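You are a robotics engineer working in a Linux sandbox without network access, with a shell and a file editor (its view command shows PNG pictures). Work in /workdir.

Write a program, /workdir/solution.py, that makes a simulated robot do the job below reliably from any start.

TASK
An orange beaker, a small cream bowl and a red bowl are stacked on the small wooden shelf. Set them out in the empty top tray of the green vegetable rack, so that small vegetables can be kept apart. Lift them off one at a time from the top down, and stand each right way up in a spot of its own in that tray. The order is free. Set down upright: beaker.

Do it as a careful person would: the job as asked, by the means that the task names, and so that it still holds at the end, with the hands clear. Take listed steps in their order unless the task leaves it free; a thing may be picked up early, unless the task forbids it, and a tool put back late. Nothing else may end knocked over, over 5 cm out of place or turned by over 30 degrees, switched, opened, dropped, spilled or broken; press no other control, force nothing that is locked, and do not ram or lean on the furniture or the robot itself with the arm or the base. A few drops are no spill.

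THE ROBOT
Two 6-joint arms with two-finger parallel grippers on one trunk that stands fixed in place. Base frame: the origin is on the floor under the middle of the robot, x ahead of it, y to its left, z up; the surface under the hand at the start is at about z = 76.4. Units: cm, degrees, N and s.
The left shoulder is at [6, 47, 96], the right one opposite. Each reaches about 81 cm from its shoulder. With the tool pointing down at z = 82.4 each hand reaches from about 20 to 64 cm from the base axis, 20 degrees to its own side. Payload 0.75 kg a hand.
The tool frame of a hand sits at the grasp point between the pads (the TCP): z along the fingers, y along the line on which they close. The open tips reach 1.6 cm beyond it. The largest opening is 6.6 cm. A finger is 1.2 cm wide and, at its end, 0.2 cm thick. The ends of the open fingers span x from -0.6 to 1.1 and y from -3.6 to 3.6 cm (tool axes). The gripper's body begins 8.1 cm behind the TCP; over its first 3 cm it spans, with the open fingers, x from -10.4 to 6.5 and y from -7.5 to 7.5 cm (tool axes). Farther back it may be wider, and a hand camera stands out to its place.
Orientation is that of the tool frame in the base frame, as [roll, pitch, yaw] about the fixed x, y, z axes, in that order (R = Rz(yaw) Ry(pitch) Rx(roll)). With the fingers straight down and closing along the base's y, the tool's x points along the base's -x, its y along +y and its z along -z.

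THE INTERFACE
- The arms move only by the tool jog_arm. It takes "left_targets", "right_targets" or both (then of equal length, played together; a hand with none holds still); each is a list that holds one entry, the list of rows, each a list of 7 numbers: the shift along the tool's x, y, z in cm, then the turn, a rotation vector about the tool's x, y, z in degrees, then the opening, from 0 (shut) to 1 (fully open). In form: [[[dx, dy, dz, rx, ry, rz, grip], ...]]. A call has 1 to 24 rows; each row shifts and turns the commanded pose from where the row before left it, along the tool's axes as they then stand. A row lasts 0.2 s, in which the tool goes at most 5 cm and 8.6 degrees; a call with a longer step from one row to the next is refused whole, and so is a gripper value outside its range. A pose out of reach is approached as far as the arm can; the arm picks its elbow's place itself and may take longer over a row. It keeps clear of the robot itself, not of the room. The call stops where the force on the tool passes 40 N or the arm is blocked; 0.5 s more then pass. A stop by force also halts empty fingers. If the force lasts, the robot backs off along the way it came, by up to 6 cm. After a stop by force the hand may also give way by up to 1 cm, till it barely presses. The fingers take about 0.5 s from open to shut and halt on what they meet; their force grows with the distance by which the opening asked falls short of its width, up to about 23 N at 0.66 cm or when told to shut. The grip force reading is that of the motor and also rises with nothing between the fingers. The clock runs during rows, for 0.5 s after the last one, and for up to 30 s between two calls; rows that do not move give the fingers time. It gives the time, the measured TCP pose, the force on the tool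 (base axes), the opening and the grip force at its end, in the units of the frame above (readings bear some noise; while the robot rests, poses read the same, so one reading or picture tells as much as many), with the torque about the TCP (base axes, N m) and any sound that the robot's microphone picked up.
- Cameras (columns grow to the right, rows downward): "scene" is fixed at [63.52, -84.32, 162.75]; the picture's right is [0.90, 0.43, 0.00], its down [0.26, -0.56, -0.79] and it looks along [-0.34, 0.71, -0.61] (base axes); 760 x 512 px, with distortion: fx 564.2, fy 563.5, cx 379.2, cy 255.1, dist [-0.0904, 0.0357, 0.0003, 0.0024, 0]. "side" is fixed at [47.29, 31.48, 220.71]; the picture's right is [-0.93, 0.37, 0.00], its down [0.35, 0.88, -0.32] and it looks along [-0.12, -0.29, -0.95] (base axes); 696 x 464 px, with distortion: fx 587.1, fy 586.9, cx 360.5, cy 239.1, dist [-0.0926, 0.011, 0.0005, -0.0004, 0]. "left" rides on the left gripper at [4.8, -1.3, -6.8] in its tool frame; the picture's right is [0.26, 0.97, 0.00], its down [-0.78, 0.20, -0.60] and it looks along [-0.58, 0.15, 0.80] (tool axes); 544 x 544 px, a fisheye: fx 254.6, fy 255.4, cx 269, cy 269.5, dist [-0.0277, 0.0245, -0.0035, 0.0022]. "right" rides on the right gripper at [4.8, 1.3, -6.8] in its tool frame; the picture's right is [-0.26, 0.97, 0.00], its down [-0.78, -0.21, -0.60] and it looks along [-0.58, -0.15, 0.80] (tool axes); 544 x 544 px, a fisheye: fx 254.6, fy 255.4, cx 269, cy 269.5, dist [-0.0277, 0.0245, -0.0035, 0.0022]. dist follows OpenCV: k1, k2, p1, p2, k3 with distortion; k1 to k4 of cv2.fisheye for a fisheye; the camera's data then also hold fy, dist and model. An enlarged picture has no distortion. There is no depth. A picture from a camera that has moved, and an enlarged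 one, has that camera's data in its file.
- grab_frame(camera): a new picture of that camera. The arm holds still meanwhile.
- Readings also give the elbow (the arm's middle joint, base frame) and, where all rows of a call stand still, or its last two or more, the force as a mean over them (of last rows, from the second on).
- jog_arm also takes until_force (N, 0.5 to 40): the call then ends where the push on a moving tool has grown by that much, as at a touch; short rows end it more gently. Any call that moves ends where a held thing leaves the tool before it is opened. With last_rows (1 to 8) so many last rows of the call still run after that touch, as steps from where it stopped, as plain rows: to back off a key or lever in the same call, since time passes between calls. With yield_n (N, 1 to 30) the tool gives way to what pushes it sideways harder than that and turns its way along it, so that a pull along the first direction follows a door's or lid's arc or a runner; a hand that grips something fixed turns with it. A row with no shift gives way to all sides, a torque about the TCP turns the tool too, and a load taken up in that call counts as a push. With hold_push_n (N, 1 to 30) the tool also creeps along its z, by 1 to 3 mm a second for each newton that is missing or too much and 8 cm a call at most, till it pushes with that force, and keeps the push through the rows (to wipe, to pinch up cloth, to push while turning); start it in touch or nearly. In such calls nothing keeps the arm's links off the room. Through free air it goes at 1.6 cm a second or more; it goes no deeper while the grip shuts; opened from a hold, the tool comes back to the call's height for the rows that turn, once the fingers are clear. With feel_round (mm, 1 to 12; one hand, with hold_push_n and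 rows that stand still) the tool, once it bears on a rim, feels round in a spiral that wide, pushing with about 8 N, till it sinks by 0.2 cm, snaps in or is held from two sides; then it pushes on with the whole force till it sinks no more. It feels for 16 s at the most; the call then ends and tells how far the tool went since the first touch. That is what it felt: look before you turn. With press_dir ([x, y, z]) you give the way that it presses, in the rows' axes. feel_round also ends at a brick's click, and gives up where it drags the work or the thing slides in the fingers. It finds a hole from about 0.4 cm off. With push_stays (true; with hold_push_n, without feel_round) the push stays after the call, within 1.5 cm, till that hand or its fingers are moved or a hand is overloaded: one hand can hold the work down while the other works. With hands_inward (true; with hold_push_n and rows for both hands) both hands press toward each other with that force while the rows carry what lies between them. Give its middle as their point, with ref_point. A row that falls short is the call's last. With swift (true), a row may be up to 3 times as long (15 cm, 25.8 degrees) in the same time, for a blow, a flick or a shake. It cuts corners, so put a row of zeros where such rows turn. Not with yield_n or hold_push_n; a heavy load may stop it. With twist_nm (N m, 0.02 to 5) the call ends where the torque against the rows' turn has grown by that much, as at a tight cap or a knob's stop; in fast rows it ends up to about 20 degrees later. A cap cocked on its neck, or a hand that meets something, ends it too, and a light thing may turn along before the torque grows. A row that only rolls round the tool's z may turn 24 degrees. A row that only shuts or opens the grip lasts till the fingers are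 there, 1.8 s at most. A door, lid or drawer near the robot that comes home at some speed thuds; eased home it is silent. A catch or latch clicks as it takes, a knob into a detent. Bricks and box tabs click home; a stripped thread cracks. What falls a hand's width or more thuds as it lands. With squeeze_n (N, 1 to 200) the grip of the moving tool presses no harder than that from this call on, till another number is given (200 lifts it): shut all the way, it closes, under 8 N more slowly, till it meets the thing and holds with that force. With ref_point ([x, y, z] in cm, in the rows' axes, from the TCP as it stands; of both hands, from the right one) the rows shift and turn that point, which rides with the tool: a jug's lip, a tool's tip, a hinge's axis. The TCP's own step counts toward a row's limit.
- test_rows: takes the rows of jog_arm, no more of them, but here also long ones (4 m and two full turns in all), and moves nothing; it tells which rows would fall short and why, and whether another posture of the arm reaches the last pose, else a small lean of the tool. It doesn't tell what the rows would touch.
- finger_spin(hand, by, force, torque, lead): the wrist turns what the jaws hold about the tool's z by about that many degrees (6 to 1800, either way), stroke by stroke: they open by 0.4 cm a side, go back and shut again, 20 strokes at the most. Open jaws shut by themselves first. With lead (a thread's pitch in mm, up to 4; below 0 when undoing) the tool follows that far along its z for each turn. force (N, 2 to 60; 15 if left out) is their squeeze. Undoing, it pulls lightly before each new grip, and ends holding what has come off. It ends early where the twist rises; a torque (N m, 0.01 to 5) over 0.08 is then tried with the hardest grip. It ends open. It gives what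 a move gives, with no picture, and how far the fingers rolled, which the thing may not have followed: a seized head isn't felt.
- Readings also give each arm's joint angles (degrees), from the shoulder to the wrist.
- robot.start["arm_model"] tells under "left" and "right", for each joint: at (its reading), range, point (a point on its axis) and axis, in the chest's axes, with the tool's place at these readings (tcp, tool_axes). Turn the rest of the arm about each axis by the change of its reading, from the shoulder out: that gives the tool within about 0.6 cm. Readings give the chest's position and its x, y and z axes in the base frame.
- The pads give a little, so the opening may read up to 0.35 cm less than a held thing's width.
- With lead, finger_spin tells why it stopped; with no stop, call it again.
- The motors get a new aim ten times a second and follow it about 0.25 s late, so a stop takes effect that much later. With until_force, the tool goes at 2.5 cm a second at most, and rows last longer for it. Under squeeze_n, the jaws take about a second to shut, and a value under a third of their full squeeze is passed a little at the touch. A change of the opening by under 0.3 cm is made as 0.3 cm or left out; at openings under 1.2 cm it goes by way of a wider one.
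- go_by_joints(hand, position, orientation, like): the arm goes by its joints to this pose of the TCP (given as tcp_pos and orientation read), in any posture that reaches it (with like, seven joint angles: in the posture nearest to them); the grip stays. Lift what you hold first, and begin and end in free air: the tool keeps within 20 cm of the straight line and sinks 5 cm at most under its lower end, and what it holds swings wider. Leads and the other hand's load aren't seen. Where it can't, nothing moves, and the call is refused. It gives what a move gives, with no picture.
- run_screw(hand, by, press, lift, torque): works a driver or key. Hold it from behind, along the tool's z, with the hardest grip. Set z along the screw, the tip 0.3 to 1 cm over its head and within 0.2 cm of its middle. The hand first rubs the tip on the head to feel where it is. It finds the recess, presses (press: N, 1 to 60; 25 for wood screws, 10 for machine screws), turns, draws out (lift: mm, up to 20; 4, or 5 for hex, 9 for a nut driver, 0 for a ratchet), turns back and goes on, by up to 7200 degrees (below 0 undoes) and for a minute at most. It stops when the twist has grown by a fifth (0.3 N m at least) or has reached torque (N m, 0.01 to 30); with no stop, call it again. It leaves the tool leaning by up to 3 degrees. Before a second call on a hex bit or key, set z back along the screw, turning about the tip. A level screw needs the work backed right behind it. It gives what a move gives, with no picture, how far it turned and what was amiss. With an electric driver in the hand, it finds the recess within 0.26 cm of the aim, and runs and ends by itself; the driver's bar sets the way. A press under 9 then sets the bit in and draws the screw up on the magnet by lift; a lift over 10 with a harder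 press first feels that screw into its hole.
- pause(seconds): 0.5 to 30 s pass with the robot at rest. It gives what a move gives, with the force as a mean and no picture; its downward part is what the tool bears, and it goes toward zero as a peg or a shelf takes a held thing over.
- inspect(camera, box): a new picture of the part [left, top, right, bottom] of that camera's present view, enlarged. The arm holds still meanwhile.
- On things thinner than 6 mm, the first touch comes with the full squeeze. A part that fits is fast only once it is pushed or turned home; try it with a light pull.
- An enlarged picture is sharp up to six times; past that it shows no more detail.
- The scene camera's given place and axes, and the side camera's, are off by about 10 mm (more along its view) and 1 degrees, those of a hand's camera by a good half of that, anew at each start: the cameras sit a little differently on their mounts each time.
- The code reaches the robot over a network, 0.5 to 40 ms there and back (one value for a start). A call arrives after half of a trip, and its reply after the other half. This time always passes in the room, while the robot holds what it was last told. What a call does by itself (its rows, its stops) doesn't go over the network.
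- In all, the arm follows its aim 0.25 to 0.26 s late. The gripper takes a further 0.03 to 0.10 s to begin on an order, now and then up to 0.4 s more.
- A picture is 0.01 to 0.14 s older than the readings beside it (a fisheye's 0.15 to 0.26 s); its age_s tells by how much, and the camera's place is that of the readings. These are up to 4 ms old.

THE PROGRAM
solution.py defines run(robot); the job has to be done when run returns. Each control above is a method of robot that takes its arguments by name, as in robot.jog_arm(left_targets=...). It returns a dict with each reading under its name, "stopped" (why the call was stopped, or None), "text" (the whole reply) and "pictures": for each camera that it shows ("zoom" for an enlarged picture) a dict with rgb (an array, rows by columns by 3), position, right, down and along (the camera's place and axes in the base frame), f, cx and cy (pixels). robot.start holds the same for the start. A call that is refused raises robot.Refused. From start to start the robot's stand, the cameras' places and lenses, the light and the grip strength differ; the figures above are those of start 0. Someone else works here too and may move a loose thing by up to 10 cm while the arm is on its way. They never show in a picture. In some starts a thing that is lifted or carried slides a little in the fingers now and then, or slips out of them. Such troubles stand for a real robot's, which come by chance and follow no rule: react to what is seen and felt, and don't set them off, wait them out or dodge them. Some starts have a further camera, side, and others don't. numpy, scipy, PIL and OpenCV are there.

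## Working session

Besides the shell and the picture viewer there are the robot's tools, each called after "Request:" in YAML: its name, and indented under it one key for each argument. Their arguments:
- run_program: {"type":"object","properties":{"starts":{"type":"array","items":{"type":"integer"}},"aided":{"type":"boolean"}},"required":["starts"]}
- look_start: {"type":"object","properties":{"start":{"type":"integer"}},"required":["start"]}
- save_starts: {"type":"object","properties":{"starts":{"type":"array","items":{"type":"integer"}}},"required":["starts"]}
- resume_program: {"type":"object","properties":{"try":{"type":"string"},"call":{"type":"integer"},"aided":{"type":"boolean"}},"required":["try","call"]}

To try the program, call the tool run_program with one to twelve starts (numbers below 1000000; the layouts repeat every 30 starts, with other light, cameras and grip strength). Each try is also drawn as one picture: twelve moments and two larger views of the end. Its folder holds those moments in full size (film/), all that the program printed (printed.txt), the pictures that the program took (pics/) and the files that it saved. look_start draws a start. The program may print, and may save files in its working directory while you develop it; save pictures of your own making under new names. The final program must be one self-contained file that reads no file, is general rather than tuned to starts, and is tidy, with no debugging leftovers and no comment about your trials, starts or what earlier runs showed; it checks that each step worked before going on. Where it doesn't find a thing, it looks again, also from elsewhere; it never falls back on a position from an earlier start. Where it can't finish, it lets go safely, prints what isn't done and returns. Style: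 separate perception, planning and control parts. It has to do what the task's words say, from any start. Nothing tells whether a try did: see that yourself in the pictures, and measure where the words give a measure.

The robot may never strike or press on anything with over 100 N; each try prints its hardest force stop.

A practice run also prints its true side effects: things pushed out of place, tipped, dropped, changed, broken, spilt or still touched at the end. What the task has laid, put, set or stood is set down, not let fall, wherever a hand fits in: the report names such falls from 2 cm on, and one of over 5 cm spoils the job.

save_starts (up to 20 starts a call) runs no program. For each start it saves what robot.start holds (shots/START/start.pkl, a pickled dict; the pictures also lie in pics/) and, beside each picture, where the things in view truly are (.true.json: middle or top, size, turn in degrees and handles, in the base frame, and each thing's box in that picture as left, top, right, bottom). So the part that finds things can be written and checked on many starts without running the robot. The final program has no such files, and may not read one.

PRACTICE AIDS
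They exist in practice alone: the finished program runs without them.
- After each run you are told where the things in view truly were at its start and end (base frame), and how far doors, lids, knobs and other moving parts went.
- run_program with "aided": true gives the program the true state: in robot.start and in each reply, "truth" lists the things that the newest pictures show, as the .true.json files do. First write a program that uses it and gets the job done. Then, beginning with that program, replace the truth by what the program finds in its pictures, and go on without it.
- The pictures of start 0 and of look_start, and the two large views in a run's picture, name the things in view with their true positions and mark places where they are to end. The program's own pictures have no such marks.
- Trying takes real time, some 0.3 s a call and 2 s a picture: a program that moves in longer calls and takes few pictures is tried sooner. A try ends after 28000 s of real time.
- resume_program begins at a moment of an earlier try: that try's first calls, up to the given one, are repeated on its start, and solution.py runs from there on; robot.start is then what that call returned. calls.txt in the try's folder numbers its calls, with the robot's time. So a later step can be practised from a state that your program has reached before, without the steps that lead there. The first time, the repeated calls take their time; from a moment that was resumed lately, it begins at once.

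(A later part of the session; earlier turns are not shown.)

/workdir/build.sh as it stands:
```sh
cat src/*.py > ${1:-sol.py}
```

```bash
cd /workdir && cat src/12_tray.py src/20_planning.py
```

```text
# ---- The tray -----------------------------------------------------------------------------

def tray_outline(step=0.8, corner=3.0):
    """Points along the walls' top in the tray's axes, with the outward direction at each."""
    points, outward = [], []
    for along in (0, 1):
        for side in (-1, 1):
            for place in np.arange(corner - TRAY_HALF[along], TRAY_HALF[along] - corner, step):
                out = side * np.eye(3)[1 - along]
                points.append(place * np.eye(3)[along] + TRAY_HALF[1 - along] * out + TRAY_WALL * UP)
                outward.append(out)
    return np.array(points), np.array(outward)


def propose_tray(views):
    """A rough pose of the tray: the best match of its rectangle to the green that is seen from above."""
    xs, ys = np.meshgrid(np.arange(0.0, 90.0), np.arange(-100.0, 100.0), indexing="ij")
    plane = np.stack([xs, ys, np.full(xs.shape, WORK_HEIGHT + TRAY_WALL)], axis=-1)
    votes = np.zeros(xs.shape, np.float32)
    for view in views:
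        pixels = view.project(plane)
        votes += view.shows(pixels) * (2 * greenness(view.colours(pixels)) - 1)
    offsets = np.stack(np.meshgrid(np.arange(-36, 37), np.arange(-36, 37), [0], indexing="ij"), axis=-1)[:, :, 0]
    best_score, best = 300.0, None
    for yaw in range(0, 180, 3):
        rot = turn(np.radians(yaw) * UP)
        margin = Tray(Pose(np.zeros(3), rot)).margin(offsets)
        scores = cv2.filter2D(votes, -1, np.where(margin > 0, 1.0, -1.0 * (margin > -4)), borderType=cv2.BORDER_CONSTANT)
        index = np.unravel_index(scores.argmax(), scores.shape)
        if scores[index] > best_score:
            best_score, best = scores[index], Tray(Pose(plane[index] - TRAY_WALL * UP, rot))
    return best


def refine_tray(view, guess, pivot, spread=3.0, reaches=(60, 40, 24, 12, 6, 3, 2)):
    """Fits the walls' outline. The picture's lean about a pivot is fitted too, since the tray is level.

    Returns the tray, the rotation that levels the view, and the length of outline that agrees.
    """
    points, outward = tray_outline()
    inside = np.sum((points - guess.pose.local(view.pose.pos)) * outward, axis=1) > 0.5
    points, outward = points[inside], outward[inside]
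    spreads = np.r_[spread, spread, 0.6, np.radians([2 * spread, 3.0, 3.0])]

    def tray_pose(x):
        return guess.pose.turned(turn(x[3] * UP)).shifted(x[:3])

    def predict(x, places=points):
        return view.project(tray_pose(x).apply(places), view.pose.turned(turn([x[4], x[5], 0.0]), pivot))

    def green_ends(pixels, normals):
        return sum(greenness(view.colours(pixels - step * normals)) - greenness(view.colours(pixels + step * normals))
                   for step in (1.0, 2.5)) / 2

    x = np.zeros(6)
    for reach in reaches:
        pixels = predict(x)
        normals = across(pixels, predict(x, points + 0.05 * np.cross(UP, outward)))
        normals *= np.sign(np.sum((predict(x, points + 0.05 * outward) - pixels) * normals, axis=1, keepdims=True))
        found, strength = best_offsets(pixels, normals, reach, green_ends)
        in_sight = view.shows(found + 3 * normals) & view.shows(found - 3 * normals)
        x, errors = fit_edges(predict, x, spreads, found, normals,
                              0.2 * in_sight * ramp(strength, 0.3, 0.6), max(reach / 3, 1.0))
    agrees = in_sight & (np.abs(errors) < 2) & (strength > 0.4)
    return Tray(tray_pose(x)), turn([x[4], x[5], 0.0]), 0.8 * float(agrees.sum())

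# ======================================================================================
# Planning
# ======================================================================================

class Trouble(Exception):
    """A step could not be done as planned."""


# ---- The arm ------------------------------------------------------------------------------

def joints_for(hand, pos, rot):
    """Waist, shoulder, elbow and the three wrist angles (degrees) for any array of tool poses."""
    wrist = pos - WRIST_TO_TCP * rot[..., 2] - SHOULDERS[hand]
    span = np.linalg.norm(wrist, axis=-1)
    slope = np.arccos(wrist[..., 2] / span)
    upper = np.hypot(*UPPER_ARM)

    def corner(beside, opposite):
        return np.arccos(np.clip((beside ** 2 + span ** 2 - opposite ** 2) / (2 * beside * span), -1, 1))

    waist = np.arctan2(wrist[..., 1], wrist[..., 0])
    shoulder = slope - corner(upper, FOREARM) - np.arctan2(*UPPER_ARM)
    forearm = slope + corner(FOREARM, upper)
    frame = Rotation.from_euler("ZY", np.stack([waist, forearm], axis=-1).reshape(-1, 2)).as_matrix()
    rest = frame.reshape(*waist.shape, 3, 3).swapaxes(-1, -2) @ rot
    return np.degrees(np.stack([waist, shoulder, forearm - shoulder, np.arctan2(rest[..., 1, 2], rest[..., 0, 2]),
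                                np.arccos(np.clip(rest[..., 2, 2], -1, 1)),
                                np.arctan2(rest[..., 2, 1], -rest[..., 2, 0])], axis=-1))


def pose_for(hand, joints):
    waist, shoulder, elbow = joints[:3]
    upper = Rotation.from_euler("ZY", [waist, shoulder], degrees=True)
    forearm = Rotation.from_euler("ZY", [waist, shoulder + elbow], degrees=True)
    tool = forearm * Rotation.from_euler("ZYZ", joints[3:], degrees=True)
    wrist = SHOULDERS[hand] + upper.apply([UPPER_ARM[0], 0, UPPER_ARM[1]]) + forearm.apply(FOREARM * UP)
    return Pose(wrist + tool.apply(WRIST_TO_TCP * UP), tool.as_matrix())


def joint_margin(joints):
    """Degrees to the nearest end of a joint's working range; below 0 for a pose out of reach."""
    return np.minimum(joints - JOINT_RANGES[:, 0], JOINT_RANGES[:, 1] - joints).min(axis=-1)


# ---- What may be touched on the way ---------------------------------------------------------

def finger_balls(gap):
    """Balls (x, y, z, radius) in the tool's axes along the fingers."""
    return np.array([[*finger_point(side, gap, back, edge, True), 0.0]
                     for side in (-1, 1) for back in (0.0, 1.5, 3.0, 4.5) for edge in (0, 1)])


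def body_balls(hand, gap):
    """The same for the rest of the hand: finger roots, rail, cameras and wrist."""
    roots = [[x, side * (gap / 2 + 1.6), z, 1.4] for x in (-1.5, 1.9) for side in (-1, 1) for z in (-4.9, -6.8)]
    rail = [[x, y, -9.6, 2.0] for x in (-1.0, 1.0) for y in (-6.0, -3.0, 0.0, 3.0, 6.0)]
    cameras = [[5.3, -1.3 * WARE_SIDE[hand], -7.4, 2.2], [-8.0, -1.0, -11.5, 3.6], [-8.0, 1.0, -11.5, 3.6]]
    wrist = [[0.0, 0.0, z, 4.5] for z in (-13.5, -17.0, -21.0)]
    return np.array(roots + rail + cameras + wrist)


def placed(balls, pos, rot):
    """Balls given in the tool's axes, at any array of tool poses."""
    centres = balls[:, :3] @ rot.swapaxes(-1, -2) + pos[..., None, :]
    return np.concatenate([centres, np.broadcast_to(balls[:, 3:], (*centres.shape[:-1], 1))], axis=-1)


def outside(beside, above):
    """Distance from a solid, given how far a point lies beside it and above it."""
    return np.hypot(np.maximum(beside, 0), np.maximum(above, 0)) + np.minimum(np.maximum(beside, above), 0)


class Scene:
    """Where the tray, the shelf and the wares were last seen."""

    def __init__(self, tray):
        self.tray = tray
        self.rims = {}
        self.stack_foot = None
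        self.balls = np.zeros((0, 4))

    def with_balls(self, balls):
        """The same scene with further things in the way."""
        scene = copy(self)
        scene.balls = balls
        return scene

    def note(self, ware, rim):
        """Takes over a new sighting of a ware, or forgets it if there is none."""
        if rim is None:
            self.rims.pop(ware, None)
        else:
            self.rims[ware] = rim

    def in_tray(self, rim):
        return self.tray.margin(rim.centre) > 0 and rim.centre[2] < self.tray.floor + 14

    def nested(self, rim):
        """The wares that share a stack with a rim, its own included."""
        return {rim.ware} | {other.ware for other in self.rims.values()
                             if np.linalg.norm(flat(other.centre - rim.centre)) < max(other.ware.radius, rim.ware.radius)}

    def move_tray(self, tray):
        """Takes over a new sighting of the tray; what stands in it goes along."""
        change = tray.pose @ self.tray.pose.inverse()
        self.rims = {ware: rim.moved(change) if self.in_tray(rim) else rim for ware, rim in self.rims.items()}
        self.tray = tray

    @property
    def shelf_end(self):
        """The horizontal direction along the tray toward the end at which the shelf stands."""
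        along = self.tray.pose.rot[:, 0]
        return along * np.sign(along @ (self.stack_foot - self.tray.pose.pos))

    def clearance(self, balls, ignore=(), supports=True):
        """The least distance of balls (..., n, 4) from everything; supports are the tray's floor and the shelf."""
        points, z = balls[..., :3], balls[..., 2]
        local = self.tray.pose.local(points)
        margin = self.tray.margin(points)
        back = self.tray.pose.rot[:, 1] * np.sign(self.tray.pose.rot[0, 1])
        distances = [outside(np.abs(margin - TRAY_SIDE / 2) - TRAY_SIDE / 2, local[..., 2] - TRAY_WALL),
                     outside(np.linalg.norm(np.abs(local[..., :2]) - TRAY_HALF, axis=-1) - 2.5, local[..., 2] - TRAY_POST),
                     TRAY_HALF[1] - (points - self.tray.pose.pos) @ back,
                     outside(points[..., 0] - ROBOT_PLATE[0], z - ROBOT_PLATE[1])]
        if supports:
            distances.append(local[..., 2])
        if self.stack_foot is not None:
            offset = points - self.stack_foot
            beyond = offset @ self.shelf_end
            past_tray = (points - self.tray.pose.pos) @ self.shelf_end - TRAY_HALF[0]
            behind = offset @ back
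            distances += [outside(np.maximum(room - beyond, -front - behind), offset[..., 2] - height)
                          for room, front, height in CLUTTER]
            distances.append(outside(CLUTTER[0][0] - behind, -beyond - 2))
            if supports:
                distances.append(outside(np.maximum(5 - past_tray, -14 - behind), offset[..., 2]))
        for ware, rim in self.rims.items():
            if ware not in ignore:
                distances.append(outside(np.linalg.norm((points - rim.centre)[..., :2], axis=-1) - ware.radius - ware.half_band,
                                         z - rim.centre[2] - ware.radius * np.sin(np.radians(rim.tilt))))
        for ball in self.balls:
            distances.append(np.linalg.norm(points - ball[:3], axis=-1) - ball[3])
        return (np.min(distances, axis=0) - balls[..., 3]).min(axis=-1)


# ---- Grips and spots ------------------------------------------------------------------------

@dataclass(frozen=True)
class Grip:
    """A pinch on a ware's wall: where round the rim, and how far the hand leans along the wall (degrees)."""
    hand: str
    azimuth: float
    lean: float

    def pose(self, rim, rise=0.0, inward=0.0):
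        """The tool's pose in the pinch, or drawn back up the wall, or off it toward the ware's middle."""
        ware = rim.ware
        flare, lean = np.radians([ware.flare, self.lean])
        along = unit(np.cross(rim.axis, heading(self.azimuth)))
        out = np.cross(along, rim.axis)
        up_wall = np.cos(flare) * rim.axis + np.sin(flare) * out
        into = np.cross(up_wall, along)
        rot = axes_from(-np.cos(lean) * up_wall - np.sin(lean) * along, WARE_SIDE[self.hand] * into)
        pads = rim.centre + ware.radius * out + (rise - ware.bite / 2) * up_wall + inward * into
        return Pose(pads - rot @ [np.mean(TIP_X), 0.0, TIP_Z - ware.bite / 2 / np.cos(lean)], rot)


@dataclass(frozen=True)
class Placing:
    """Where a held ware is to stand, and the tool's orientation there."""
    spot: Rim
    rot: np.ndarray
    score: float = 0.0

    def pose(self, held):
        """The tool's pose that stands a ware, whose rim is given in the tool's axes, upright on the spot."""
        rot = turn_between(self.rot @ held.axis, UP) @ self.rot
        return Pose(self.spot.centre - rot @ held.centre, rot)


def way_in(hand, rim):
    """From a spot in the tray to the place over the walls from which a ware is lowered to it."""
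    inward = unit(flat(SHOULDERS[hand]) - rim.centre * [1, 1, 0])
    return (TRAY_WALL + 2.0) * UP + (rim.ware.radius - rim.ware.foot_radius) * inward


def lift_for(scene, rim):
    """How far a ware has to rise to come free of what it stands on or in."""
    under = [scene.rims[ware].centre[2] + 2.0 for ware in scene.nested(rim) if ware is not rim.ware]
    ground = scene.tray.floor if scene.tray.margin(rim.centre) > 0 else scene.stack_foot[2]
    return max(under + [ground + FREE_RISE]) - rim.foot[2]


def pose_quality(scene, hand, places, rot, away, ware, among):
    """How good, up to 1, it is to hold a ware with the tool at some places and on its way from them.

    The fingers may go among some wares. At 0 or below a place won't do.
    """
    pos = places + np.array([0.0, 0.3, 0.6, 1.0])[:, None, None] * away
    quality = np.minimum(joint_margin(joints_for(hand, pos, rot)).min(axis=0) / 10, 1.0)
    pos = pos[:, quality > 0]
    room = np.minimum(scene.clearance(placed(finger_balls(PINCH_GAP), pos, rot), among),
                      scene.clearance(placed(body_balls(hand, PINCH_GAP), pos, rot), {ware}))
    quality[quality > 0] = np.minimum(quality[quality > 0], (room.min(axis=0) - 0.3) / 2.2)
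    return quality


def room_at(scene, ware, spots):
    """The gap between a ware and the tray's walls or the other wares, with its middle at some spots."""
    room = scene.tray.margin(spots) - TRAY_SIDE - ware.radius
    for other in scene.rims.values():
        if other.ware is not ware and scene.in_tray(other):
            apart = np.linalg.norm((spots - other.centre)[..., :2], axis=-1)
            room = np.minimum(room, apart - ware.radius - other.ware.radius - 2.0)
    return room


def well_placed(scene, ware):
    """Whether a ware stands upright on the tray's floor, apart from the others."""
    rim = scene.rims.get(ware)
    return (rim is not None and scene.in_tray(rim) and rim.tilt < 12 and rim.foot[2] < scene.tray.floor + 2.0
            and room_at(scene, ware, rim.centre) > -1.2)


def home_of(scene, ware):
    """Where a ware should end: the first to come goes farthest from the shelf."""
    return scene.tray.pose.pos + HOMES[TOP_DOWN.index(ware)] * scene.shelf_end + ware.height * UP


def plan_take(scene, hand, rim, lean, failed):
    """The best grip with a given lean on a ware where it stands, and its quality; grips that failed count less."""
    away = max(lift_for(scene, rim), LOOK_RISE) * UP
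    options = []
    for azimuth in range(0, 360, 15):
        grip = Grip(hand, azimuth, lean)
        pose = grip.pose(rim)
        joints = joints_for(hand, pose.pos, pose.rot)
        ease = min(joint_margin(joints), 40) / 400 - abs(joints[5]) / 3000
        doubt = 0.6 ** sum(other.hand == hand and abs(wrapped(other.azimuth - azimuth)) < 25 for other in failed)
        quality = pose_quality(scene, hand, pose.pos[None], pose.rot, away, rim.ware, scene.nested(rim))[0]
        overlook = ramp(unit(pose.apply(CAMERA_PLACES[hand]) - rim.centre) @ rim.axis, 0.2, 0.4)
        options.append((doubt * min(quality, overlook), ease, grip))
    quality, _, grip = max(options, key=lambda option: option[0] + option[1])
    return grip, quality


def plan_put(scene, hand, pose, held):
    """Spots for a held ware, each with its turn there, from the tool's pose now; the best first."""
    ware = held.ware
    grid = np.stack(np.meshgrid(np.arange(-24, 24.1, 1.5), np.arange(-10.5, 10.6, 1.5), [ware.height]), axis=-1)
    spots = scene.tray.pose.apply(grid.reshape(-1, 3))
    spots = spots[room_at(scene, ware, spots) > 1.0]
    if len(spots) == 0:
        return []
    roomy = room_at(scene, ware, spots) / 3.0
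    astray = np.linalg.norm(spots - home_of(scene, ware), axis=1)
    away = way_in(hand, Rim(ware, spots, UP))
    upright = turn_between(pose.rot @ held.axis, UP) @ pose.rot
    roll = joints_for(hand, pose.pos, pose.rot)[5]
    placings = []
    for yaw in range(-180, 180, 15):
        rot = turn(np.radians(yaw) * UP) @ upright
        places = spots - rot @ held.centre
        quality = np.minimum(pose_quality(scene, hand, places, rot, away, ware, {ware}), roomy)
        score = np.where(quality > 0, quality - 0.03 * np.minimum(astray, 8.0) - 0.002 * astray, -np.inf)
        best = score.argmax()
        if quality[best] > 0:
            twist = abs(joints_for(hand, places[best], rot)[5] - roll)
            placings.append(Placing(Rim(ware, spots[best], UP), rot, score[best] - abs(yaw) / 1500 - ramp(twist, 120, 240)))
    return sorted(placings, key=lambda placing: -placing.score)


def plan_grip(scene, rim, failed):
    """The grip that serves best to bring a ware to its spot in the tray, or toward it."""
    best, best_score = None, -np.inf
    for lean in sorted(range(-40, 41, 10), key=abs):
        for hand in HANDS:
            grip, quality = plan_take(scene, hand, rim, lean, failed)
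            credit = quality - 2.8 / rim.ware.radius * (lean / 40) ** 2
            if quality > 0 and credit + 0.95 > best_score:
                pose = grip.pose(rim)
                placings = plan_put(scene, hand, pose, rim.moved(pose.inverse()))
                if placings and placings[0].score + credit > best_score:
                    best, best_score = grip, placings[0].score + credit
    if best is None:
        raise Trouble(f"no hand can bring the {rim.ware.name} to a free spot")
    return best


def next_ware(scene, movable):
    """The ware to move next, or None. A movable one that stands where the next has to come in is moved on first."""
    waiting = [ware for ware in TOP_DOWN if ware in scene.rims and not well_placed(scene, ware)]
    if not waiting:
        return None
    untidy = [ware for ware in waiting if scene.in_tray(scene.rims[ware])]
    in_the_way = [ware for ware in movable if well_placed(scene, ware)
                  and (scene.rims[ware].centre - home_of(scene, ware)) @ scene.shelf_end > 8]
    return (untidy + in_the_way + waiting)[0]


# ---- Viewpoints and routes ------------------------------------------------------------------

def hand_balls(hand, gap):
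    return np.concatenate([finger_balls(gap), body_balls(hand, gap)])


def rest_pose(hand):
    """Tool down, high over the robot's own plate."""
    side = np.sign(SHOULDERS[hand][1])
    return pose_for(hand, np.array([-62.0 * side, -20.0, 92.0, 0.0, 108.0, 0.0]))


def survey_pose(tray):
    """From where a hand's camera sees the whole tray past the open fingers."""
    return Pose(tray.pose.pos + [-1.0, 0.0, 33.0], axes_from([0.12, 0.0, -1.0], heading(90)))


def shelf_guesses(tray):
    """Where the foot of the stack may be: off either end of the rack, the one nearer the robot first."""
    ends = [tray.pose.pos + side * (TRAY_HALF[0] + 15) * tray.pose.rot[:, 0] + [-3.0, 0.0, 10.0] for side in (1, -1)]
    return sorted(ends, key=lambda end: abs(end[1]))


def viewpoints(scene, hand, target, distance, present):
    """A few unlike poses, reachable and free, that point the tool at a target; the handiest first."""
    options = []
    for lean in (0, 15, 30, 45):
        for side in (0, -50, 50) if lean else (0,):
            back = np.cos(np.radians(lean)) * UP + np.sin(np.radians(lean)) * heading(bearing(SHOULDERS[hand] - target) + side)
            for roll in range(0, 360, 30):
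                pose = Pose(target + distance * back, axes_from(-back, heading(roll)))
                joints = joints_for(hand, pose.pos, pose.rot)
                if joint_margin(joints) > 3 and scene.clearance(placed(hand_balls(hand, FULL_GAP), pose.pos, pose.rot)) > 3:
                    options.append((lean + abs(side) / 10 + present.distance(pose)[1] / 6, pose))
    chosen = []
    for _, pose in sorted(options, key=lambda option: option[0]):
        if all(pose.distance(other)[1] > 50 for other in chosen):
            chosen.append(pose)
    return chosen[:3]


def hump(part):
    """How much of a detour is taken at some part of the way."""
    return min(1.0, 4 * part, 4 * (1 - part))


def glide(start, goal, step, point=np.zeros(3), detour=np.zeros(3)):
    """Poses from start to goal. A point of the tool goes straight or by a detour; the tool turns about the vertical."""
    _, _, z, w = Rotation.from_matrix(goal.rot @ start.rot.T).as_quat()
    yaw = np.radians(wrapped(np.degrees(2 * np.arctan2(z, w))))
    lean = turn_vector(start.rot.T @ turn(-yaw * UP) @ goal.rot)
    first, last = start.apply(point), goal.apply(point)
    angle = abs(yaw) + np.linalg.norm(lean)
    length = np.linalg.norm(last - first) + 2.5 * np.linalg.norm(detour) + np.linalg.norm(point) * angle
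    count = int(np.ceil(max(length / step, np.degrees(angle) / (2.0 * step), 1)))
    poses = []
    for part in np.arange(1, count + 1) / count:
        rot = turn(part * yaw * UP) @ start.rot @ turn(part * lean)
        poses.append(Pose(first + part * (last - first) + hump(part) * detour - rot @ point, rot))
    return poses


def swing(hand, start, goal, step, detour):
    """The same with the joints turning evenly, so that none runs into the end of its range."""
    first, last = joints_for(hand, start.pos, start.rot), joints_for(hand, goal.pos, goal.rot)
    length = start.distance(goal)[0] + 2.5 * np.linalg.norm(detour)
    count = int(np.ceil(max(length / step, np.abs(last - first).max() / (2.0 * step), 1)))
    return [pose_for(hand, first + part * (last - first)).shifted(hump(part) * detour) for part in np.arange(1, count + 1) / count]


def plan_route(scene, hand, start, goal, gap, step, held=None):
    """Poses along the freest of several ways to a goal, or None; held is a ware's rim in the tool's axes."""
    balls = hand_balls(hand, gap)
    if held:
        balls = np.concatenate([balls, np.pad(ware_points(held), ((0, 0), (0, 1)))])
    point = held.centre if held else np.zeros(3)
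    inward = unit(flat(SHOULDERS[hand] - (start.pos + goal.pos) / 2))
    least_margin = min(-4.0, joint_margin(joints_for(hand, start.pos, start.rot)) - 2.0)
    options = []
    for by_joints, pull, rise in product((False,) if held else (False, True), (0.0, 4.0, 9.0), (0, 2, 4, 7, 10, 14, 19)):
        detour = rise * UP + pull * inward
        poses = swing(hand, start, goal, step, detour) if by_joints else glide(start, goal, step, point, detour)
        pos, rot = np.array([p.pos for p in [start] + poses]), np.array([p.rot for p in [start] + poses])
        joints = joints_for(hand, pos, rot)
        if joint_margin(joints).min() < least_margin or np.abs(np.diff(joints, axis=0)).max() > 60:
            continue
        room = scene.clearance(placed(balls, pos, rot), {held.ware} if held else ())
        if room.min() > min(0.5, room[0] - 0.2, room[-1] - 0.2):
            options.append((min(room.min(), 2.0 if held else 4.0) - 0.04 * rise - 0.1 * pull - by_joints, poses))
    return max(options, key=lambda option: option[0])[1] if options else None
```

```bash
cd /workdir && cat src/30_control.py
```

```text
# ======================================================================================
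# Control
# ======================================================================================

class Arm:
    """One arm with its gripper and camera.

    Friction holds each joint back, so the aim leads the wanted pose by an amount that is
    learnt for each joint and for each way that it turns.
    """

    def __init__(self, robot, hand):
        self.robot, self.hand = robot, hand
        self._read(robot.start)
        self.aim, self.opening = self.pose, FULL_GAP
        self.lead = np.array([-JOINT_PLAY, JOINT_PLAY])
        self.rising = np.zeros(6, bool)
        self.nominal_mount = self.pose.inverse() @ camera_pose(robot.start["pictures"][hand])
        self.mount, self.mount_agreement = self.nominal_mount, 0.0
        self.gains = white_gains(robot.start["pictures"][hand]["rgb"])

    def _read(self, reply):
        self.pose = Pose(np.array(reply[f"{self.hand}_tcp_pos"], float),
                         Rotation.from_euler("xyz", reply[f"{self.hand}_orientation"], degrees=True).as_matrix())
        self.gap = reply[f"{self.hand}_finger_gap"]

    def _joints(self, pose):
        return joints_for(self.hand, pose.pos, pose.rot)

    def _present_lead(self):
        return np.where(self.rising, self.lead[1], self.lead[0])

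    def _send(self, aims):
        """Plays aims as rows, one every 0.2 s."""
        steps = [self.aim]
        for aim in aims:
            length, angle = steps[-1].distance(aim)
            count = int(max(length / 4.8, angle / 8.4)) + 1
            steps += [steps[-1].toward(aim, (n + 1) / count) for n in range(count)]
        changes = [before.inverse() @ after for before, after in zip(steps, steps[1:])]
        rows = np.array([[*c.pos, *np.degrees(turn_vector(c.rot)), self.opening / FULL_GAP] for c in changes]).tolist()
        for first in range(0, len(rows), 24):
            reply = self.robot.jog_arm(**{f"{self.hand}_targets": [rows[first:first + 24]]})
            self._read(reply)
            if reply["stopped"]:
                self.aim, self.lead = self.pose, np.array([-JOINT_PLAY, JOINT_PLAY])
                raise Trouble(reply["stopped"])
            self.aim = steps[min(first + 24, len(rows))]

    def follow(self, poses, free=True):
        """Goes through poses. A move that ends in free air shows how much lead the joints need."""
        start = reached = self._joints(self.pose)
        aims = []
        for pose in poses:
            joints = self._joints(pose)
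            moving = np.abs(joints - reached) > 0.12
            self.rising = np.where(moving, joints > reached, self.rising)
            reached = np.where(moving, joints, reached)
            aims.append(pose_for(self.hand, joints + self._present_lead()))
        self._send(aims + aims[-1:])
        if free:
            now = self._joints(self.pose)
            change = np.clip(self._joints(self.aim) - now - self._present_lead(), -2.0, 2.0)
            new_posture = np.abs(now - start).max() > 6
            self.lead += change * (np.array([~self.rising, self.rising]) | new_posture)
            self.lead = np.sort(self.lead, axis=0)

    def move(self, goal, step=1.0, free=True):
        self.follow(glide(self.pose, goal, step), free)

    def shift(self, by, step=1.0):
        self.move(self.pose.shifted(by), step)

    def nudge(self, by):
        """Shifts the aim itself, whatever the hand has made of it so far."""
        self._send([self.aim.shifted(by)])

    def settle(self, point):
        """Brings the TCP onto a point close by; small errors sideways are left to the wrist, which has the least play."""
        for _ in range(4):
            error = np.abs(self.pose.local(point))
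            if np.all(error < [0.25, 0.08, 0.35]):
                return
            if np.all(error < [0.6, 0.6, 0.35]):
                wrist = self.pose.apply(-WRIST_TO_TCP * UP)
                self.follow([self.pose.turned(turn_between(self.pose.pos - wrist, point - wrist), wrist)])
            else:
                self.move(Pose(point, self.pose.rot))

    def touch_down(self, highest, lowest):
        """Lowers the hand till it falls behind its aim. Returns whether that came between two heights of the TCP."""
        lag, play = 0.0, 1.5
        while self.pose.pos[2] > lowest and lag < (play if self.pose.pos[2] < highest else 2.0):
            before = self.pose.pos[2]
            self.nudge(-0.35 * UP)
            short = self.pose.pos[2] - before + 0.35
            lag, play = (0.0, 0.4) if short < 0.09 else (lag + short, play)
        self.nudge(lag * UP)
        return lowest < self.pose.pos[2] < highest

    def set_gap(self, gap):
        self.opening = gap
        self._send([self.aim] * 3)

    def look(self):
        picture = self.robot.grab_frame(camera=self.hand)["pictures"][self.hand]
        self.pose = camera_pose(picture) @ self.nominal_mount.inverse()
        return self.view_of(picture)

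    def view_of(self, picture):
        """A picture from the present pose, with the camera's true place and the fingers marked as hiding."""
        view = View(picture, self.gains)
        if self.gap > FULL_GAP - 0.2 and self.mount_agreement < 0.85:
            mount, agreement = fit_camera_mount(view, self.nominal_mount, self.gap)
            if agreement > self.mount_agreement:
                self.mount, self.mount_agreement = mount, agreement
        view.pose = self.pose @ self.mount
        for side in (-1, 1):
            view.hide(self.pose.apply(finger_hull(side, self.gap)))
            view.hide(self.pose.apply(finger_root(side, self.gap)))
        return view
```

```bash
cd /workdir && cat src/40_job.py; cat dev_stub.py harness.py desc.py
```

```text
# ======================================================================================
# The job
# ======================================================================================

@dataclass
class Load:
    """A ware in a hand: its rim in the tool's axes, where it was taken, and how often putting it has failed."""
    arm: Arm
    held: Rim
    origin: Placing
    setbacks: int = 0


class Job:
    """Looks round, moves one ware at a time, and after any trouble backs off and looks round again."""

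    def __init__(self, robot):
        self.robot = robot
        self.arms = {hand: Arm(robot, hand) for hand in HANDS}
        self.scene = None
        self.load = None
        self.failed = {ware: [] for ware in TOP_DOWN}
        self.movable = list(TOP_DOWN)

    # ---- Getting about

    def other(self, arm):
        return next(other for other in self.arms.values() if other is not arm)

    def nearest_arm(self, point):
        return self.arms[min(HANDS, key=lambda hand: np.linalg.norm(SHOULDERS[hand] - point))]

    @property
    def keeper(self):
        """The arm that watches the tray."""
        return self.nearest_arm(self.scene.tray.pose.pos)

    def route(self, arm, goal, gap):
        other = self.other(arm)
        scene = self.scene.with_balls(placed(body_balls(other.hand, other.gap), other.pose.pos, other.pose.rot))
        held = self.load.held if self.load and self.load.arm is arm else None
        return plan_route(scene, arm.hand, arm.pose, goal, max(arm.gap, gap), 2.0 if held else 3.0, held)

    def go(self, arm, goal, gap):
        route = self.route(arm, goal, gap)
        if route is None:
            raise Trouble(f"the {arm.hand} hand has no free way")
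        arm.opening = gap
        arm.follow(route)

    def park(self, arm):
        goal = survey_pose(self.scene.tray) if arm is self.keeper else rest_pose(arm.hand)
        if arm.pose.distance(goal)[0] > 3 or arm.opening < FULL_GAP:
            self.go(arm, goal, FULL_GAP)

    def clear_hands(self):
        """Brings the empty hands up out of whatever they are among, and parks them."""
        for arm in self.arms.values():
            if self.scene.clearance(placed(hand_balls(arm.hand, FULL_GAP), arm.pose.pos, arm.pose.rot)) < 2.0:
                arm.set_gap(max(arm.opening, TIGHT_GAP))
                arm.shift(6.0 * UP)
        self.park(self.other(self.keeper))
        self.park(self.keeper)

    # ---- Looking round

    def fixed_view(self):
        return View(self.robot.grab_frame(camera="scene")["pictures"]["scene"])

    def find_tray(self):
        tray = propose_tray([arm.look() for arm in self.arms.values()])
        if tray is None:
            for arm in self.arms.values():
                arm.move(rest_pose(arm.hand), 3.0)
            tray = propose_tray([self.fixed_view()] + [arm.look() for arm in self.arms.values()])
        if tray is None:
            raise Trouble("the tray is not in sight")
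        self.scene = Scene(tray)

    def survey_tray(self):
        """Sees the tray and what stands in it afresh; wares that are no longer to be seen there are forgotten."""
        scene, arm = self.scene, self.keeper
        self.park(arm)
        view = arm.look()
        tray, level, length = refine_tray(view, scene.tray, arm.pose.pos)
        if length < 60:
            scene.move_tray(propose_tray([view, self.fixed_view()]) or scene.tray)
            raise Trouble("the tray is not where it was expected")
        scene.move_tray(tray)
        view.pose = view.pose.turned(level, arm.pose.pos)
        for ware in TOP_DOWN:
            known = scene.rims.get(ware)
            if (known is None or scene.in_tray(known)) and not (self.load and self.load.held.ware is ware):
                guess = Rim(ware, tray.pose.pos + ware.height * UP if known is None else known.centre, UP)
                scene.note(ware, sight_rim(view, guess, standing_in(tray, ware)))

    def unseen(self):
        return [ware for ware in TOP_DOWN if ware not in self.scene.rims]

    def search_shelf(self, foot):
        """Looks for the unseen wares round the foot of the stack, from one viewpoint after another."""
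        scene, arm = self.scene, self.nearest_arm(foot)
        scene.stack_foot = foot
        for pose in viewpoints(scene, arm.hand, foot + 10 * UP, 15.0, arm.pose):
            if not self.unseen():
                break
            self.go(arm, pose, FULL_GAP)
            for rim in sight_stack(arm.look(), self.unseen(), foot):
                scene.note(rim.ware, rim)

    def look_round(self):
        """Finds everything afresh."""
        if self.scene is None:
            self.find_tray()
        scene = self.scene
        if scene.stack_foot is not None:
            self.clear_hands()
        self.park(self.keeper)
        scene.rims = {ware: rim for ware, rim in scene.rims.items() if scene.in_tray(rim)}
        self.survey_tray()
        if scene.stack_foot is not None:
            self.search_shelf(scene.stack_foot)
        else:
            for foot in shelf_guesses(scene.tray):
                self.search_shelf(foot)
                if RED in scene.rims:
                    scene.stack_foot = scene.rims[RED].centre - RED.height * UP
                    break
            else:
                scene.stack_foot = None
                raise Trouble("the stack is not in sight")

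    def sight(self, arm, ware, reach):
        """Sees a ware afresh near where it was, or returns None. What it stands in is taken to have gone along."""
        scene, guess = self.scene, self.scene.rims[ware]
        rim = sight_rim(arm.look(), guess, within(guess.centre, reach, 3.0))
        if rim:
            for other in scene.nested(guess):
                scene.rims[other] = replace(scene.rims[other], centre=scene.rims[other].centre + rim.centre - guess.centre)
            scene.rims[ware] = rim
        return rim

    def check_load(self):
        """Sees and feels afresh how the ware sits in the fingers. Returns the picture."""
        arm, held = self.load.arm, self.load.held
        view = arm.look()
        seen = sight_held(view, arm.pose, held)
        if arm.gap < (EMPTY_GAP / 2 if seen else EMPTY_GAP):
            self.load = None
            raise Trouble(f"the {held.ware.name} is not in the hand")
        self.load.held = seen or held
        return view

    # ---- Taking and putting

    def take(self, ware):
        scene = self.scene
        planned = replace(scene.rims[ware], axis=UP)
        grip = plan_grip(scene, planned, self.failed[ware])
        arm = self.arms[grip.hand]
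        gap, inward = (TIGHT_GAP, 0.2) if ware is CREAM and RED in scene.nested(planned) else (PINCH_GAP, 0.0)

        def watch():
            rim = self.sight(arm, ware, 14.0)
            if rim is None:
                raise Trouble(f"the {ware.name} is not where it was")
            if np.linalg.norm(flat(rim.centre - planned.centre)) > 3.0:
                self.failed[ware].pop()
                raise Trouble(f"the {ware.name} has been moved")
            return rim

        self.park(self.other(arm))
        self.failed[ware].append(grip)
        self.go(arm, grip.pose(planned).shifted(LOOK_RISE * UP), gap)
        arm.move(grip.pose(watch(), ware.bite + 1.3, inward))
        for _ in range(5):
            rim = watch()
            hover = grip.pose(rim, ware.bite + 1.3, inward).pos
            near = np.linalg.norm(hover - arm.pose.pos) < 0.7
            arm.settle(hover)
            if near:
                break
        else:
            raise Trouble(f"the fingers don't come over the {ware.name}'s rim")
        entry = grip.pose(rim, ware.bite - 0.5, inward).pos
        arm.move(Pose(entry, arm.pose.rot), 0.5)
        arm.settle(entry)
        arm.move(Pose(grip.pose(rim, 0.0, inward).pos, arm.pose.rot), 0.5, free=False)
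        rim = self.sight(arm, ware, 14.0) or rim
        held = rim.moved(arm.pose.inverse())
        if not between_fingers(held, gap):
            raise Trouble(f"the {ware.name}'s rim is not between the fingers")
        shallow = (arm.pose.pos - grip.pose(rim).pos) @ rim.axis
        if shallow > 0.2:
            arm.nudge(-min(shallow, 1.0) * rim.axis)
            held = rim.moved(arm.pose.inverse())
        arm.set_gap(0.0)
        self.load = Load(arm, held, Placing(replace(rim, axis=UP), arm.pose.rot))
        self.check_load()
        self.failed[ware].pop()

    def lift(self):
        """Raises the load straight up till it is free of what it stood on or in."""
        arm = self.load.arm
        for _ in range(3):
            rise = lift_for(self.scene, self.load.held.moved(arm.pose))
            if rise < 0.8:
                break
            arm.shift(rise * UP, 0.7)
            self.check_load()

    def check_spot(self, placing):
        """With the load over its spot, sees the tray and the neighbours from there. Returns the placing as so seen."""
        scene, arm, ware = self.scene, self.load.arm, self.load.held.ware
        view = self.check_load()
        view.hide(ware_points(self.load.held.moved(arm.pose)))
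        tray, _, length = refine_tray(view, scene.tray, arm.pose.pos, 1.0, (24, 12, 6, 3, 2))
        if length > 20:
            placing = replace(placing, spot=placing.spot.moved(tray.pose @ scene.tray.pose.inverse()))
            scene.move_tray(tray)
        for other, known in list(scene.rims.items()):
            if other is not ware and scene.in_tray(known):
                scene.note(other, sight_rim(view, known, standing_in(scene.tray, other)) or known)
        if room_at(scene, ware, placing.spot.centre) < 0:
            raise Trouble(f"the spot for the {ware.name} is no longer free")
        return placing

    def put(self):
        """Carries the load to a free spot in the tray and sets it down."""
        scene, load = self.scene, self.load
        arm, ware = load.arm, load.held.ware
        self.lift()
        if arm is not self.keeper:
            self.survey_tray()
        inside = load.held.moved(arm.pose).foot[2] < scene.tray.floor + TRAY_WALL
        for placing in plan_put(scene, arm.hand, arm.pose, load.held):
            above = placing.pose(load.held).shifted(FREE_RISE * UP if inside else way_in(arm.hand, placing.spot))
            route = self.route(arm, above, 0.0)
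            if route:
                break
        else:
            raise Trouble(f"there is no free spot in reach for the {ware.name}")
        arm.follow(route)
        self.set_down(self.check_spot(placing))
        if arm is self.keeper and ware in self.movable:
            self.movable.remove(ware)

    def put_back(self):
        """Returns the load to where it was taken."""
        load = self.load
        self.lift()
        rise = lift_for(self.scene, load.origin.spot)
        self.go(load.arm, load.origin.pose(load.held).shifted(rise * UP), 0.0)
        self.check_load()
        self.set_down(load.origin)

    def set_down(self, placing):
        """Lowers the load from above its spot till it stands, and lets go."""
        load, arm = self.load, self.load.arm
        arm.move(placing.pose(load.held).shifted(FREE_RISE * UP), 0.8)
        self.check_load()
        goal = placing.pose(load.held)
        arm.move(goal.shifted(np.clip(arm.pose.pos[2] - goal.pos[2] - 0.8, 0.6, 1.8) * UP), 0.5, free=False)
        if not arm.touch_down(goal.pos[2] + 1.4, goal.pos[2] - 2.5):
            raise Trouble(f"the {load.held.ware.name} does not come to stand at the height of its spot")
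        self.let_go()

    def let_go(self):
        """Opens the fingers and draws them up off a ware that stands."""
        self.check_load()
        arm, rim = self.load.arm, self.load.held.moved(self.load.arm.pose)
        self.scene.rims[rim.ware], self.load = rim, None
        arm.set_gap(PINCH_GAP)
        rim = self.sight(arm, rim.ware, 2.0) or rim
        aside = pinch_point(rim.moved(arm.pose.inverse()))[1] * arm.pose.rot[:, 1]
        arm.shift(flat(aside) + (rim.ware.bite + 2.5) * UP, 0.7)
        if not self.sight(arm, rim.ware, 3.0):
            raise Trouble(f"the {rim.ware.name} is not where it was set down")

    # ---- The whole

    def work(self):
        """Goes on from wherever the job stands. Returns whether a last look shows it done."""
        if self.load:
            self.check_load()
            self.load.setbacks += 1
            self.put() if self.load.setbacks < 3 else self.put_back()
        self.look_round()
        ware = next_ware(self.scene, self.movable)
        if ware is None:
            return True
        for _ in range(2 * len(TOP_DOWN)):
            self.take(ware)
            self.put()
            ware = next_ware(self.scene, self.movable)
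            if ware is None:
                break
        return False

    def attempt(self, step):
        """Does a step and returns its result; None after a trouble."""
        try:
            return step()
        except (Trouble, self.robot.Refused) as trouble:
            print(f"Trouble: {trouble}")
            return None

    def lower_anywhere(self):
        """The last resort with a load: straight down onto whatever is under it."""
        arm = self.load.arm
        self.attempt(lambda: arm.touch_down(np.inf, self.scene.tray.floor))
        self.let_go()

    def give_up(self):
        """Sets down what is held and takes the hands away."""
        for step in (self.put_back, self.lower_anywhere):
            if self.load:
                self.attempt(step)
        if self.scene and self.scene.stack_foot is not None:
            self.attempt(self.clear_hands)

    def run(self):
        if not any(self.attempt(self.work) for _ in range(ROUNDS)):
            self.give_up()
        undone = [ware.name for ware in TOP_DOWN if not (self.scene and well_placed(self.scene, ware))]
        print(f"Not done: {', '.join(undone)} not standing in the tray." if undone else "Done.")


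def run(robot):
    Job(robot).run()
import sys; sys.path.insert(0,'/workdir')
from harness import run
"""dev wrapper: logs calls, estimates and truth to log.txt / log.pkl"""
import sys,pickle,time,traceback,numpy as np
sys.path.insert(0,'/workdir')
import sol
np.set_printoptions(precision=2,suppress=True,linewidth=200)
class Wrap:
    def __init__(s,robot):
        s.r=robot;s.start=robot.start;s.Refused=robot.Refused;s.f=open('log.txt','w');s.n=0;s.np=0;s.truth=robot.start.get('truth');s.rec=[];s.clock=0
    def say(s,*a): print(*a,file=s.f,flush=True)
    def __getattr__(s,name):
        def call(**kw):
            r=getattr(s.r,name)(**kw);s.n+=1
            if r.get('truth') and r.get('pictures'): s.truth=r['truth']
            if r.get('pictures'): s.np+=1
            if name=='jog_arm':
                h=[k for k in kw if k.endswith('_targets')][0][:-8];s.clock=r['clock']
                snd=[l for l in r['text'].split('\n') if 'sound' in l or 'hear' in l or 'thud' in l]
                s.say(f"  #{s.n} t{r['clock']:.0f} {h} rows {len(kw[h+'_targets'][0])} p",np.array(r[h+'_tcp_pos']),'gap',r[h+'_finger_gap'],'gf',r[h+'_grasp_force'],'F',np.array(r[h+'_ft_force']),r['stopped'] or '',*snd)
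            else: s.say(f"  #{s.n} {name}",kw.get('camera',''),'pic',s.np)
            return r
        return call
    def true(s,ware):
        if not s.truth: return None
        for t in s.truth:
            if t['name']=='beaker' and ware.name=='beaker': return t
            if t['name']=='enamel bowl' and ware.name!='beaker' and (max(t['size'][:2])>13.4)==(ware.name=='red bowl'): return t
def run(robot,main=None):
    W=Wrap(robot);t0=time.time()
    def patch(obj,name,after):
        f=getattr(obj,name)
        def g(*a,**k):
            r=f(*a,**k);after(r,*a,**k);return r
        setattr(obj,name,g)
    arms=[];patch(sol.Arm,'__init__',lambda r,self,*a:arms.append(self));last=[None]
    def seen(view,self,*a,**k):
        last[0]=self;W.rec.append(dict(n=W.n,hand=self.hand,tool=(self.pose.pos,self.pose.rot),cam=(view.pose.pos,view.pose.rot),gap=self.gap,pic=a[0],truth=W.truth,rims=[]))
    patch(sol.Arm,'view_of',seen)
    def rimlog(r,view,guess,*a,**k):
        ware=getattr(guess,'ware',guess);t=W.true(ware);W.rec[-1]['cam']=(view.pose.pos,view.pose.rot)
        W.rec[-1]['rims'].append((ware.name,None if r is None else (r.centre,r.axis,r.support,r.extent),(guess.centre,guess.axis) if guess is not ware else None))
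        if r is None: W.say('   RIM',ware.name,'NONE',t and t['centre']);return
        loc=r.moved(last[0].pose.inverse())
        W.say('   RIM',ware.name,r.centre,f'tilt {r.tilt:.1f} sup {r.support:.2f} ext {r.extent:.2f} pinch',sol.pinch_point(loc),loc.axis,'' if not t else f"true {np.array(t['centre'])} tilt {t['tilt']}")
    patch(sol,'sight_rim',rimlog)
    patch(sol,'sight_held',lambda r,view,tool,held:rimlog(r and r.moved(tool),view,held.moved(tool)))
    patch(sol,'refine_tray',lambda r,*a,**k:W.say('   TRAY',r[0].pose.pos,round(sol.bearing(r[0].pose.rot[:,0]),1),np.degrees(sol.turn_vector(r[1])),round(r[2],2)))
    patch(sol,'plan_grip',lambda r,scene,rim,*a,**k:W.say('PLAN',rim.ware.name,r))
    patch(sol,'plan_put',lambda r,*a,**k:sys._getframe(2).f_code.co_name!='plan_grip' and W.say('PUT',r and (r[0].spot.centre,round(float(r[0].score),2))))
    patch(sol.Arm,'follow',lambda r,self,poses,*a,**k:W.say('        err',self.pose.pos-poses[-1].pos,round(self.pose.distance(poses[-1])[1],1),'lead',self.lead[:,1:3].T.ravel(),'elbow',round(self._joints(self.pose)[2])))
    pr=print
    sol.print=lambda *a:(W.say('PRINT',*a),pr(*a))
    try: (main or sol.run)(W)
    except Exception as e:
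        W.say(traceback.format_exc());print('EXC',repr(e))
    finally:
        W.say('mounts',[(a.hand,a.mount.pos-a.nominal_mount.pos,round(a.mount_agreement,2)) for a in arms],'real s',round(time.time()-t0))
        pickle.dump(W.rec,open('log.pkl','wb'))
# descents: true clearance of the foot after each step (from the picture that follows), progress per step
import glob,re,sys,numpy as np
REST={'beaker':(81.4,2.85),'cream':(79.2,3.2),'red':(79.45,4.0)}
def descents(pat):
  for f in sorted(glob.glob('runs/'+pat+'/log.txt')):
    L=[re.sub(r' +',' ',l).replace('[ ','[') for l in open(f) if not l.startswith('        err')]
    P=lambda l:float(re.search(r' p \[(.*?)\]',l).group(1).split()[2])
    F=lambda l:float(re.search(r' F \[(.*?)\]',l).group(1).split()[2])
    G=lambda l:float(re.search(r' gap (\S+)',l).group(1))
    i=0
    while i<len(L):
        if ' rows 1 ' in L[i] and G(L[i])<1:
            j=i
            while ' rows 1 ' in L[j]: j+=1
            k=i-1
            while 'RIM' not in L[k]: k-=1
            m=re.search(r'RIM (\w+).*true \[(.*?)\] tilt (\d+)',L[k]);q=k
            while ' rows ' not in L[q]: q-=1
            if m:
                z0,r=REST[m.group(1)];contact=P(L[q])-(float(m.group(2).split()[2])-z0-r*np.sin(np.radians(int(m.group(3)))))
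                first=i-1 if ' rows ' in L[i-1] else q
                yield f.split('/')[1],L[i].split()[2],m.group(1),np.array([P(L[first])]+[P(l) for l in L[i:j]])-contact,np.array([F(l) for l in L[i:j]]),np.array([G(l) for l in L[i:j]])
            i=j
        i+=1
if __name__=='__main__':
    np.set_printoptions(precision=2,suppress=True,linewidth=220)
    for run,h,w,z,F,G in descents(sys.argv[1]):
        print(run[9:],h[0],w[:3],'%4.1f'%z[0],' '.join('%3d'%round(100*d) for d in -np.diff(z)[:-1]),'| end %.1f'%z[-2],'back %.1f'%(z[-1]-z[-2]),'dg %.2f'%(G[-2]-G[0]))
```

```bash
cd /workdir && sh build.sh solution.py && python3 -c "import solution" && cp -r src src_bak2 && sed -i 's/            if m:$/            if m and j-i>=3:/' desc.py && python3 desc.py '015*'
```

```text
18 l bea  1.6  14  31  28  38  43   2   4 | end -0.0 back 0.0 dg -0.02
18 r bea  1.2  40  47  33  11  17 | end -0.3 back 0.0 dg 0.02
18 r cre  2.0  34  34  31  42  35  20  26   6 | end -0.3 back 0.0 dg 0.02
18 r red  0.3  34  40  24  20  21 | end -1.1 back -0.1 dg 0.02
26 l bea  1.2  24  23  20  -3  13  40  12   1 | end -0.1 back 0.0 dg 0.00
26 r bea  1.6  30  31  37  35  27  20   3 | end -0.2 back -0.0 dg 0.00
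26 l cre  1.3  23  38  46  11   8 | end 0.0 back -0.0 dg 0.00
26 r cre  1.7  21  45  30  43  31  17   7 | end -0.2 back -0.0 dg 0.00
26 l red  1.5  -3   3  14   7   7  13 | end 1.1 back 0.1 dg 0.00
27 l bea  1.0  34  36  33   2   2 | end -0.0 back 0.0 dg 0.00
27 r bea  1.8  32  38  32  32  40  17   4 | end -0.1 back -0.0 dg 0.00
27 l cre  1.9  24  48  16  56  18  29   9   6 | end -0.1 back -0.0 dg 0.00
27 r cre  1.8  34  32  43  34  34  23   6 | end -0.3 back -0.0 dg 0.00
27 l red  1.8  41  35  41  45  22  18   8 | end -0.3 back -0.0 dg -0.02
28 l bea  1.7   6  40  33  35  35  28   5   4 | end -0.1 back 0.0 dg 0.01
28 r bea  1.9  36  37  36  31  33  28   4   3 | end -0.2 back -0.0 dg 0.00
28 l cre  1.8  -6  18  44  28  44  33  26  13   0 | end -0.2 back -0.0 dg 0.00
28 r cre  2.1  28  37  29  37  43  28  14   7 | end -0.1 back -0.0 dg 0.00
28 l red  2.0  30  33  49  39  31  13   3 | end 0.0 back -0.0 dg 0.00
29 l bea  1.1  13  14  49  27   9   4 | end -0.1 back 0.0 dg 0.00
29 r bea  1.0  26  47  26  17  13 | end -0.2 back -0.0 dg 0.02
29 l cre  1.0   5   0  26  52  13  37   7  12 | end -0.5 back 0.0 dg 0.02
29 r cre  1.7   5  41  29  34  41  31  16   7 | end -0.4 back 0.0 dg 0.00
29 l red  0.9  53  14  37  17  33   4  13 | end -0.8 back -0.1 dg 0.00
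30 l bea  0.9  11  -1  52  32  -3   1 | end -0.1 back -0.0 dg 0.00
30 r bea  1.5  40  33  31  47  14  19  10 | end -0.4 back 0.0 dg 0.03
30 r cre  1.7  31  38  37  28  31  29  26  20  16 | end -0.8 back 0.0 dg 0.02
30 l red  0.2  10  15   8  24   7   1  10 | end -0.6 back 0.1 dg 0.02
31 l bea  1.3   4  16  52   6   9 | end 0.5 back -0.0 dg 0.00
31 r bea  1.6  33  34  30  48  20   1 | end -0.1 back -0.0 dg 0.00
31 l cre  1.9  37  23  47  33  36  38  10   1 | end -0.3 back -0.0 dg 0.00
31 r cre  2.7  25  39  29  42  30  36  41  27   7  11 | end -0.2 back -0.0 dg 0.00
31 l red  0.8  45  18  20  13 | end -0.1 back -0.0 dg 0.00
32 l bea  1.6   9  29  42  19  34  22   2 | end 0.0 back -0.0 dg 0.00
32 r bea  1.4  27  33  37  37  28  20   5 | end -0.4 back 0.0 dg 0.00
32 l cre  1.1   7  46  32  33   9   6 | end -0.2 back -0.1 dg 0.00
32 r cre  1.4  36  35  36  29  24  23  10 | end -0.5 back -0.0 dg 0.00
32 l red  2.1  11  23  10  -1   6  18   9 | end 1.4 back 0.4 dg 0.00
32 l red  1.9   5  27  44  58  30  21  22   5 | end -0.2 back -0.0 dg 0.00
33 l bea  0.3  10  15  -1   0   0 | end 0.0 back 0.0 dg 0.00
33 r bea  2.2  33  45  35  29  39  32  14   1 | end -0.0 back 0.0 dg 0.01
33 r cre  2.5  21  36  28  31  39  27  31  28   4   5 | end -0.0 back -0.0 dg 0.00
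33 r red  0.9  26  39  29  16  14 | end -0.3 back -0.1 dg 0.00
34 l bea  1.5  29  52  13  31  27   3   1 | end -0.1 back 0.0 dg 0.00
34 r bea  1.1  35  28  42  17   7 | end -0.2 back -0.0 dg 0.00
34 l cre  2.1  43  19  21  20 | end 1.1 back -0.0 dg 0.00
34 r cre  1.4  22  31  34  26  41  18  25  12 | end -0.7 back 0.0 dg 0.02
34 l red  2.1  33  35  50  39  39  18   3 | end -0.0 back -0.0 dg 0.00
35 l bea  1.1  21  37  46  10   3 | end -0.1 back -0.0 dg -0.01
35 r bea  1.5  35  30  42  38   1   5 | end -0.1 back -0.0 dg 0.01
35 l cre  1.0  17  29  42  26   5   5 | end -0.2 back 0.0 dg 0.01
35 r cre  1.8  32  38  49  33  26  10   7 | end -0.2 back 0.0 dg 0.00
35 l red  1.6  28  39  19  46  36  10  10 | end -0.2 back -0.0 dg 0.00
36 l bea -0.0   1   1   1   2   0   0 | end -0.1 back 0.4 dg 0.00
36 l bea  1.0  26   5   8 | end 0.6 back -0.0 dg 0.00
36 r bea  1.6  31  41  30  38  21   3 | end -0.1 back 0.0 dg 0.00
36 r cre  1.6  15  42  35  34  28   4   7 | end -0.1 back 0.0 dg 0.00
36 r red  1.5  26  26  33  28  33  27  21   9 | end -0.5 back -0.0 dg 0.00
```

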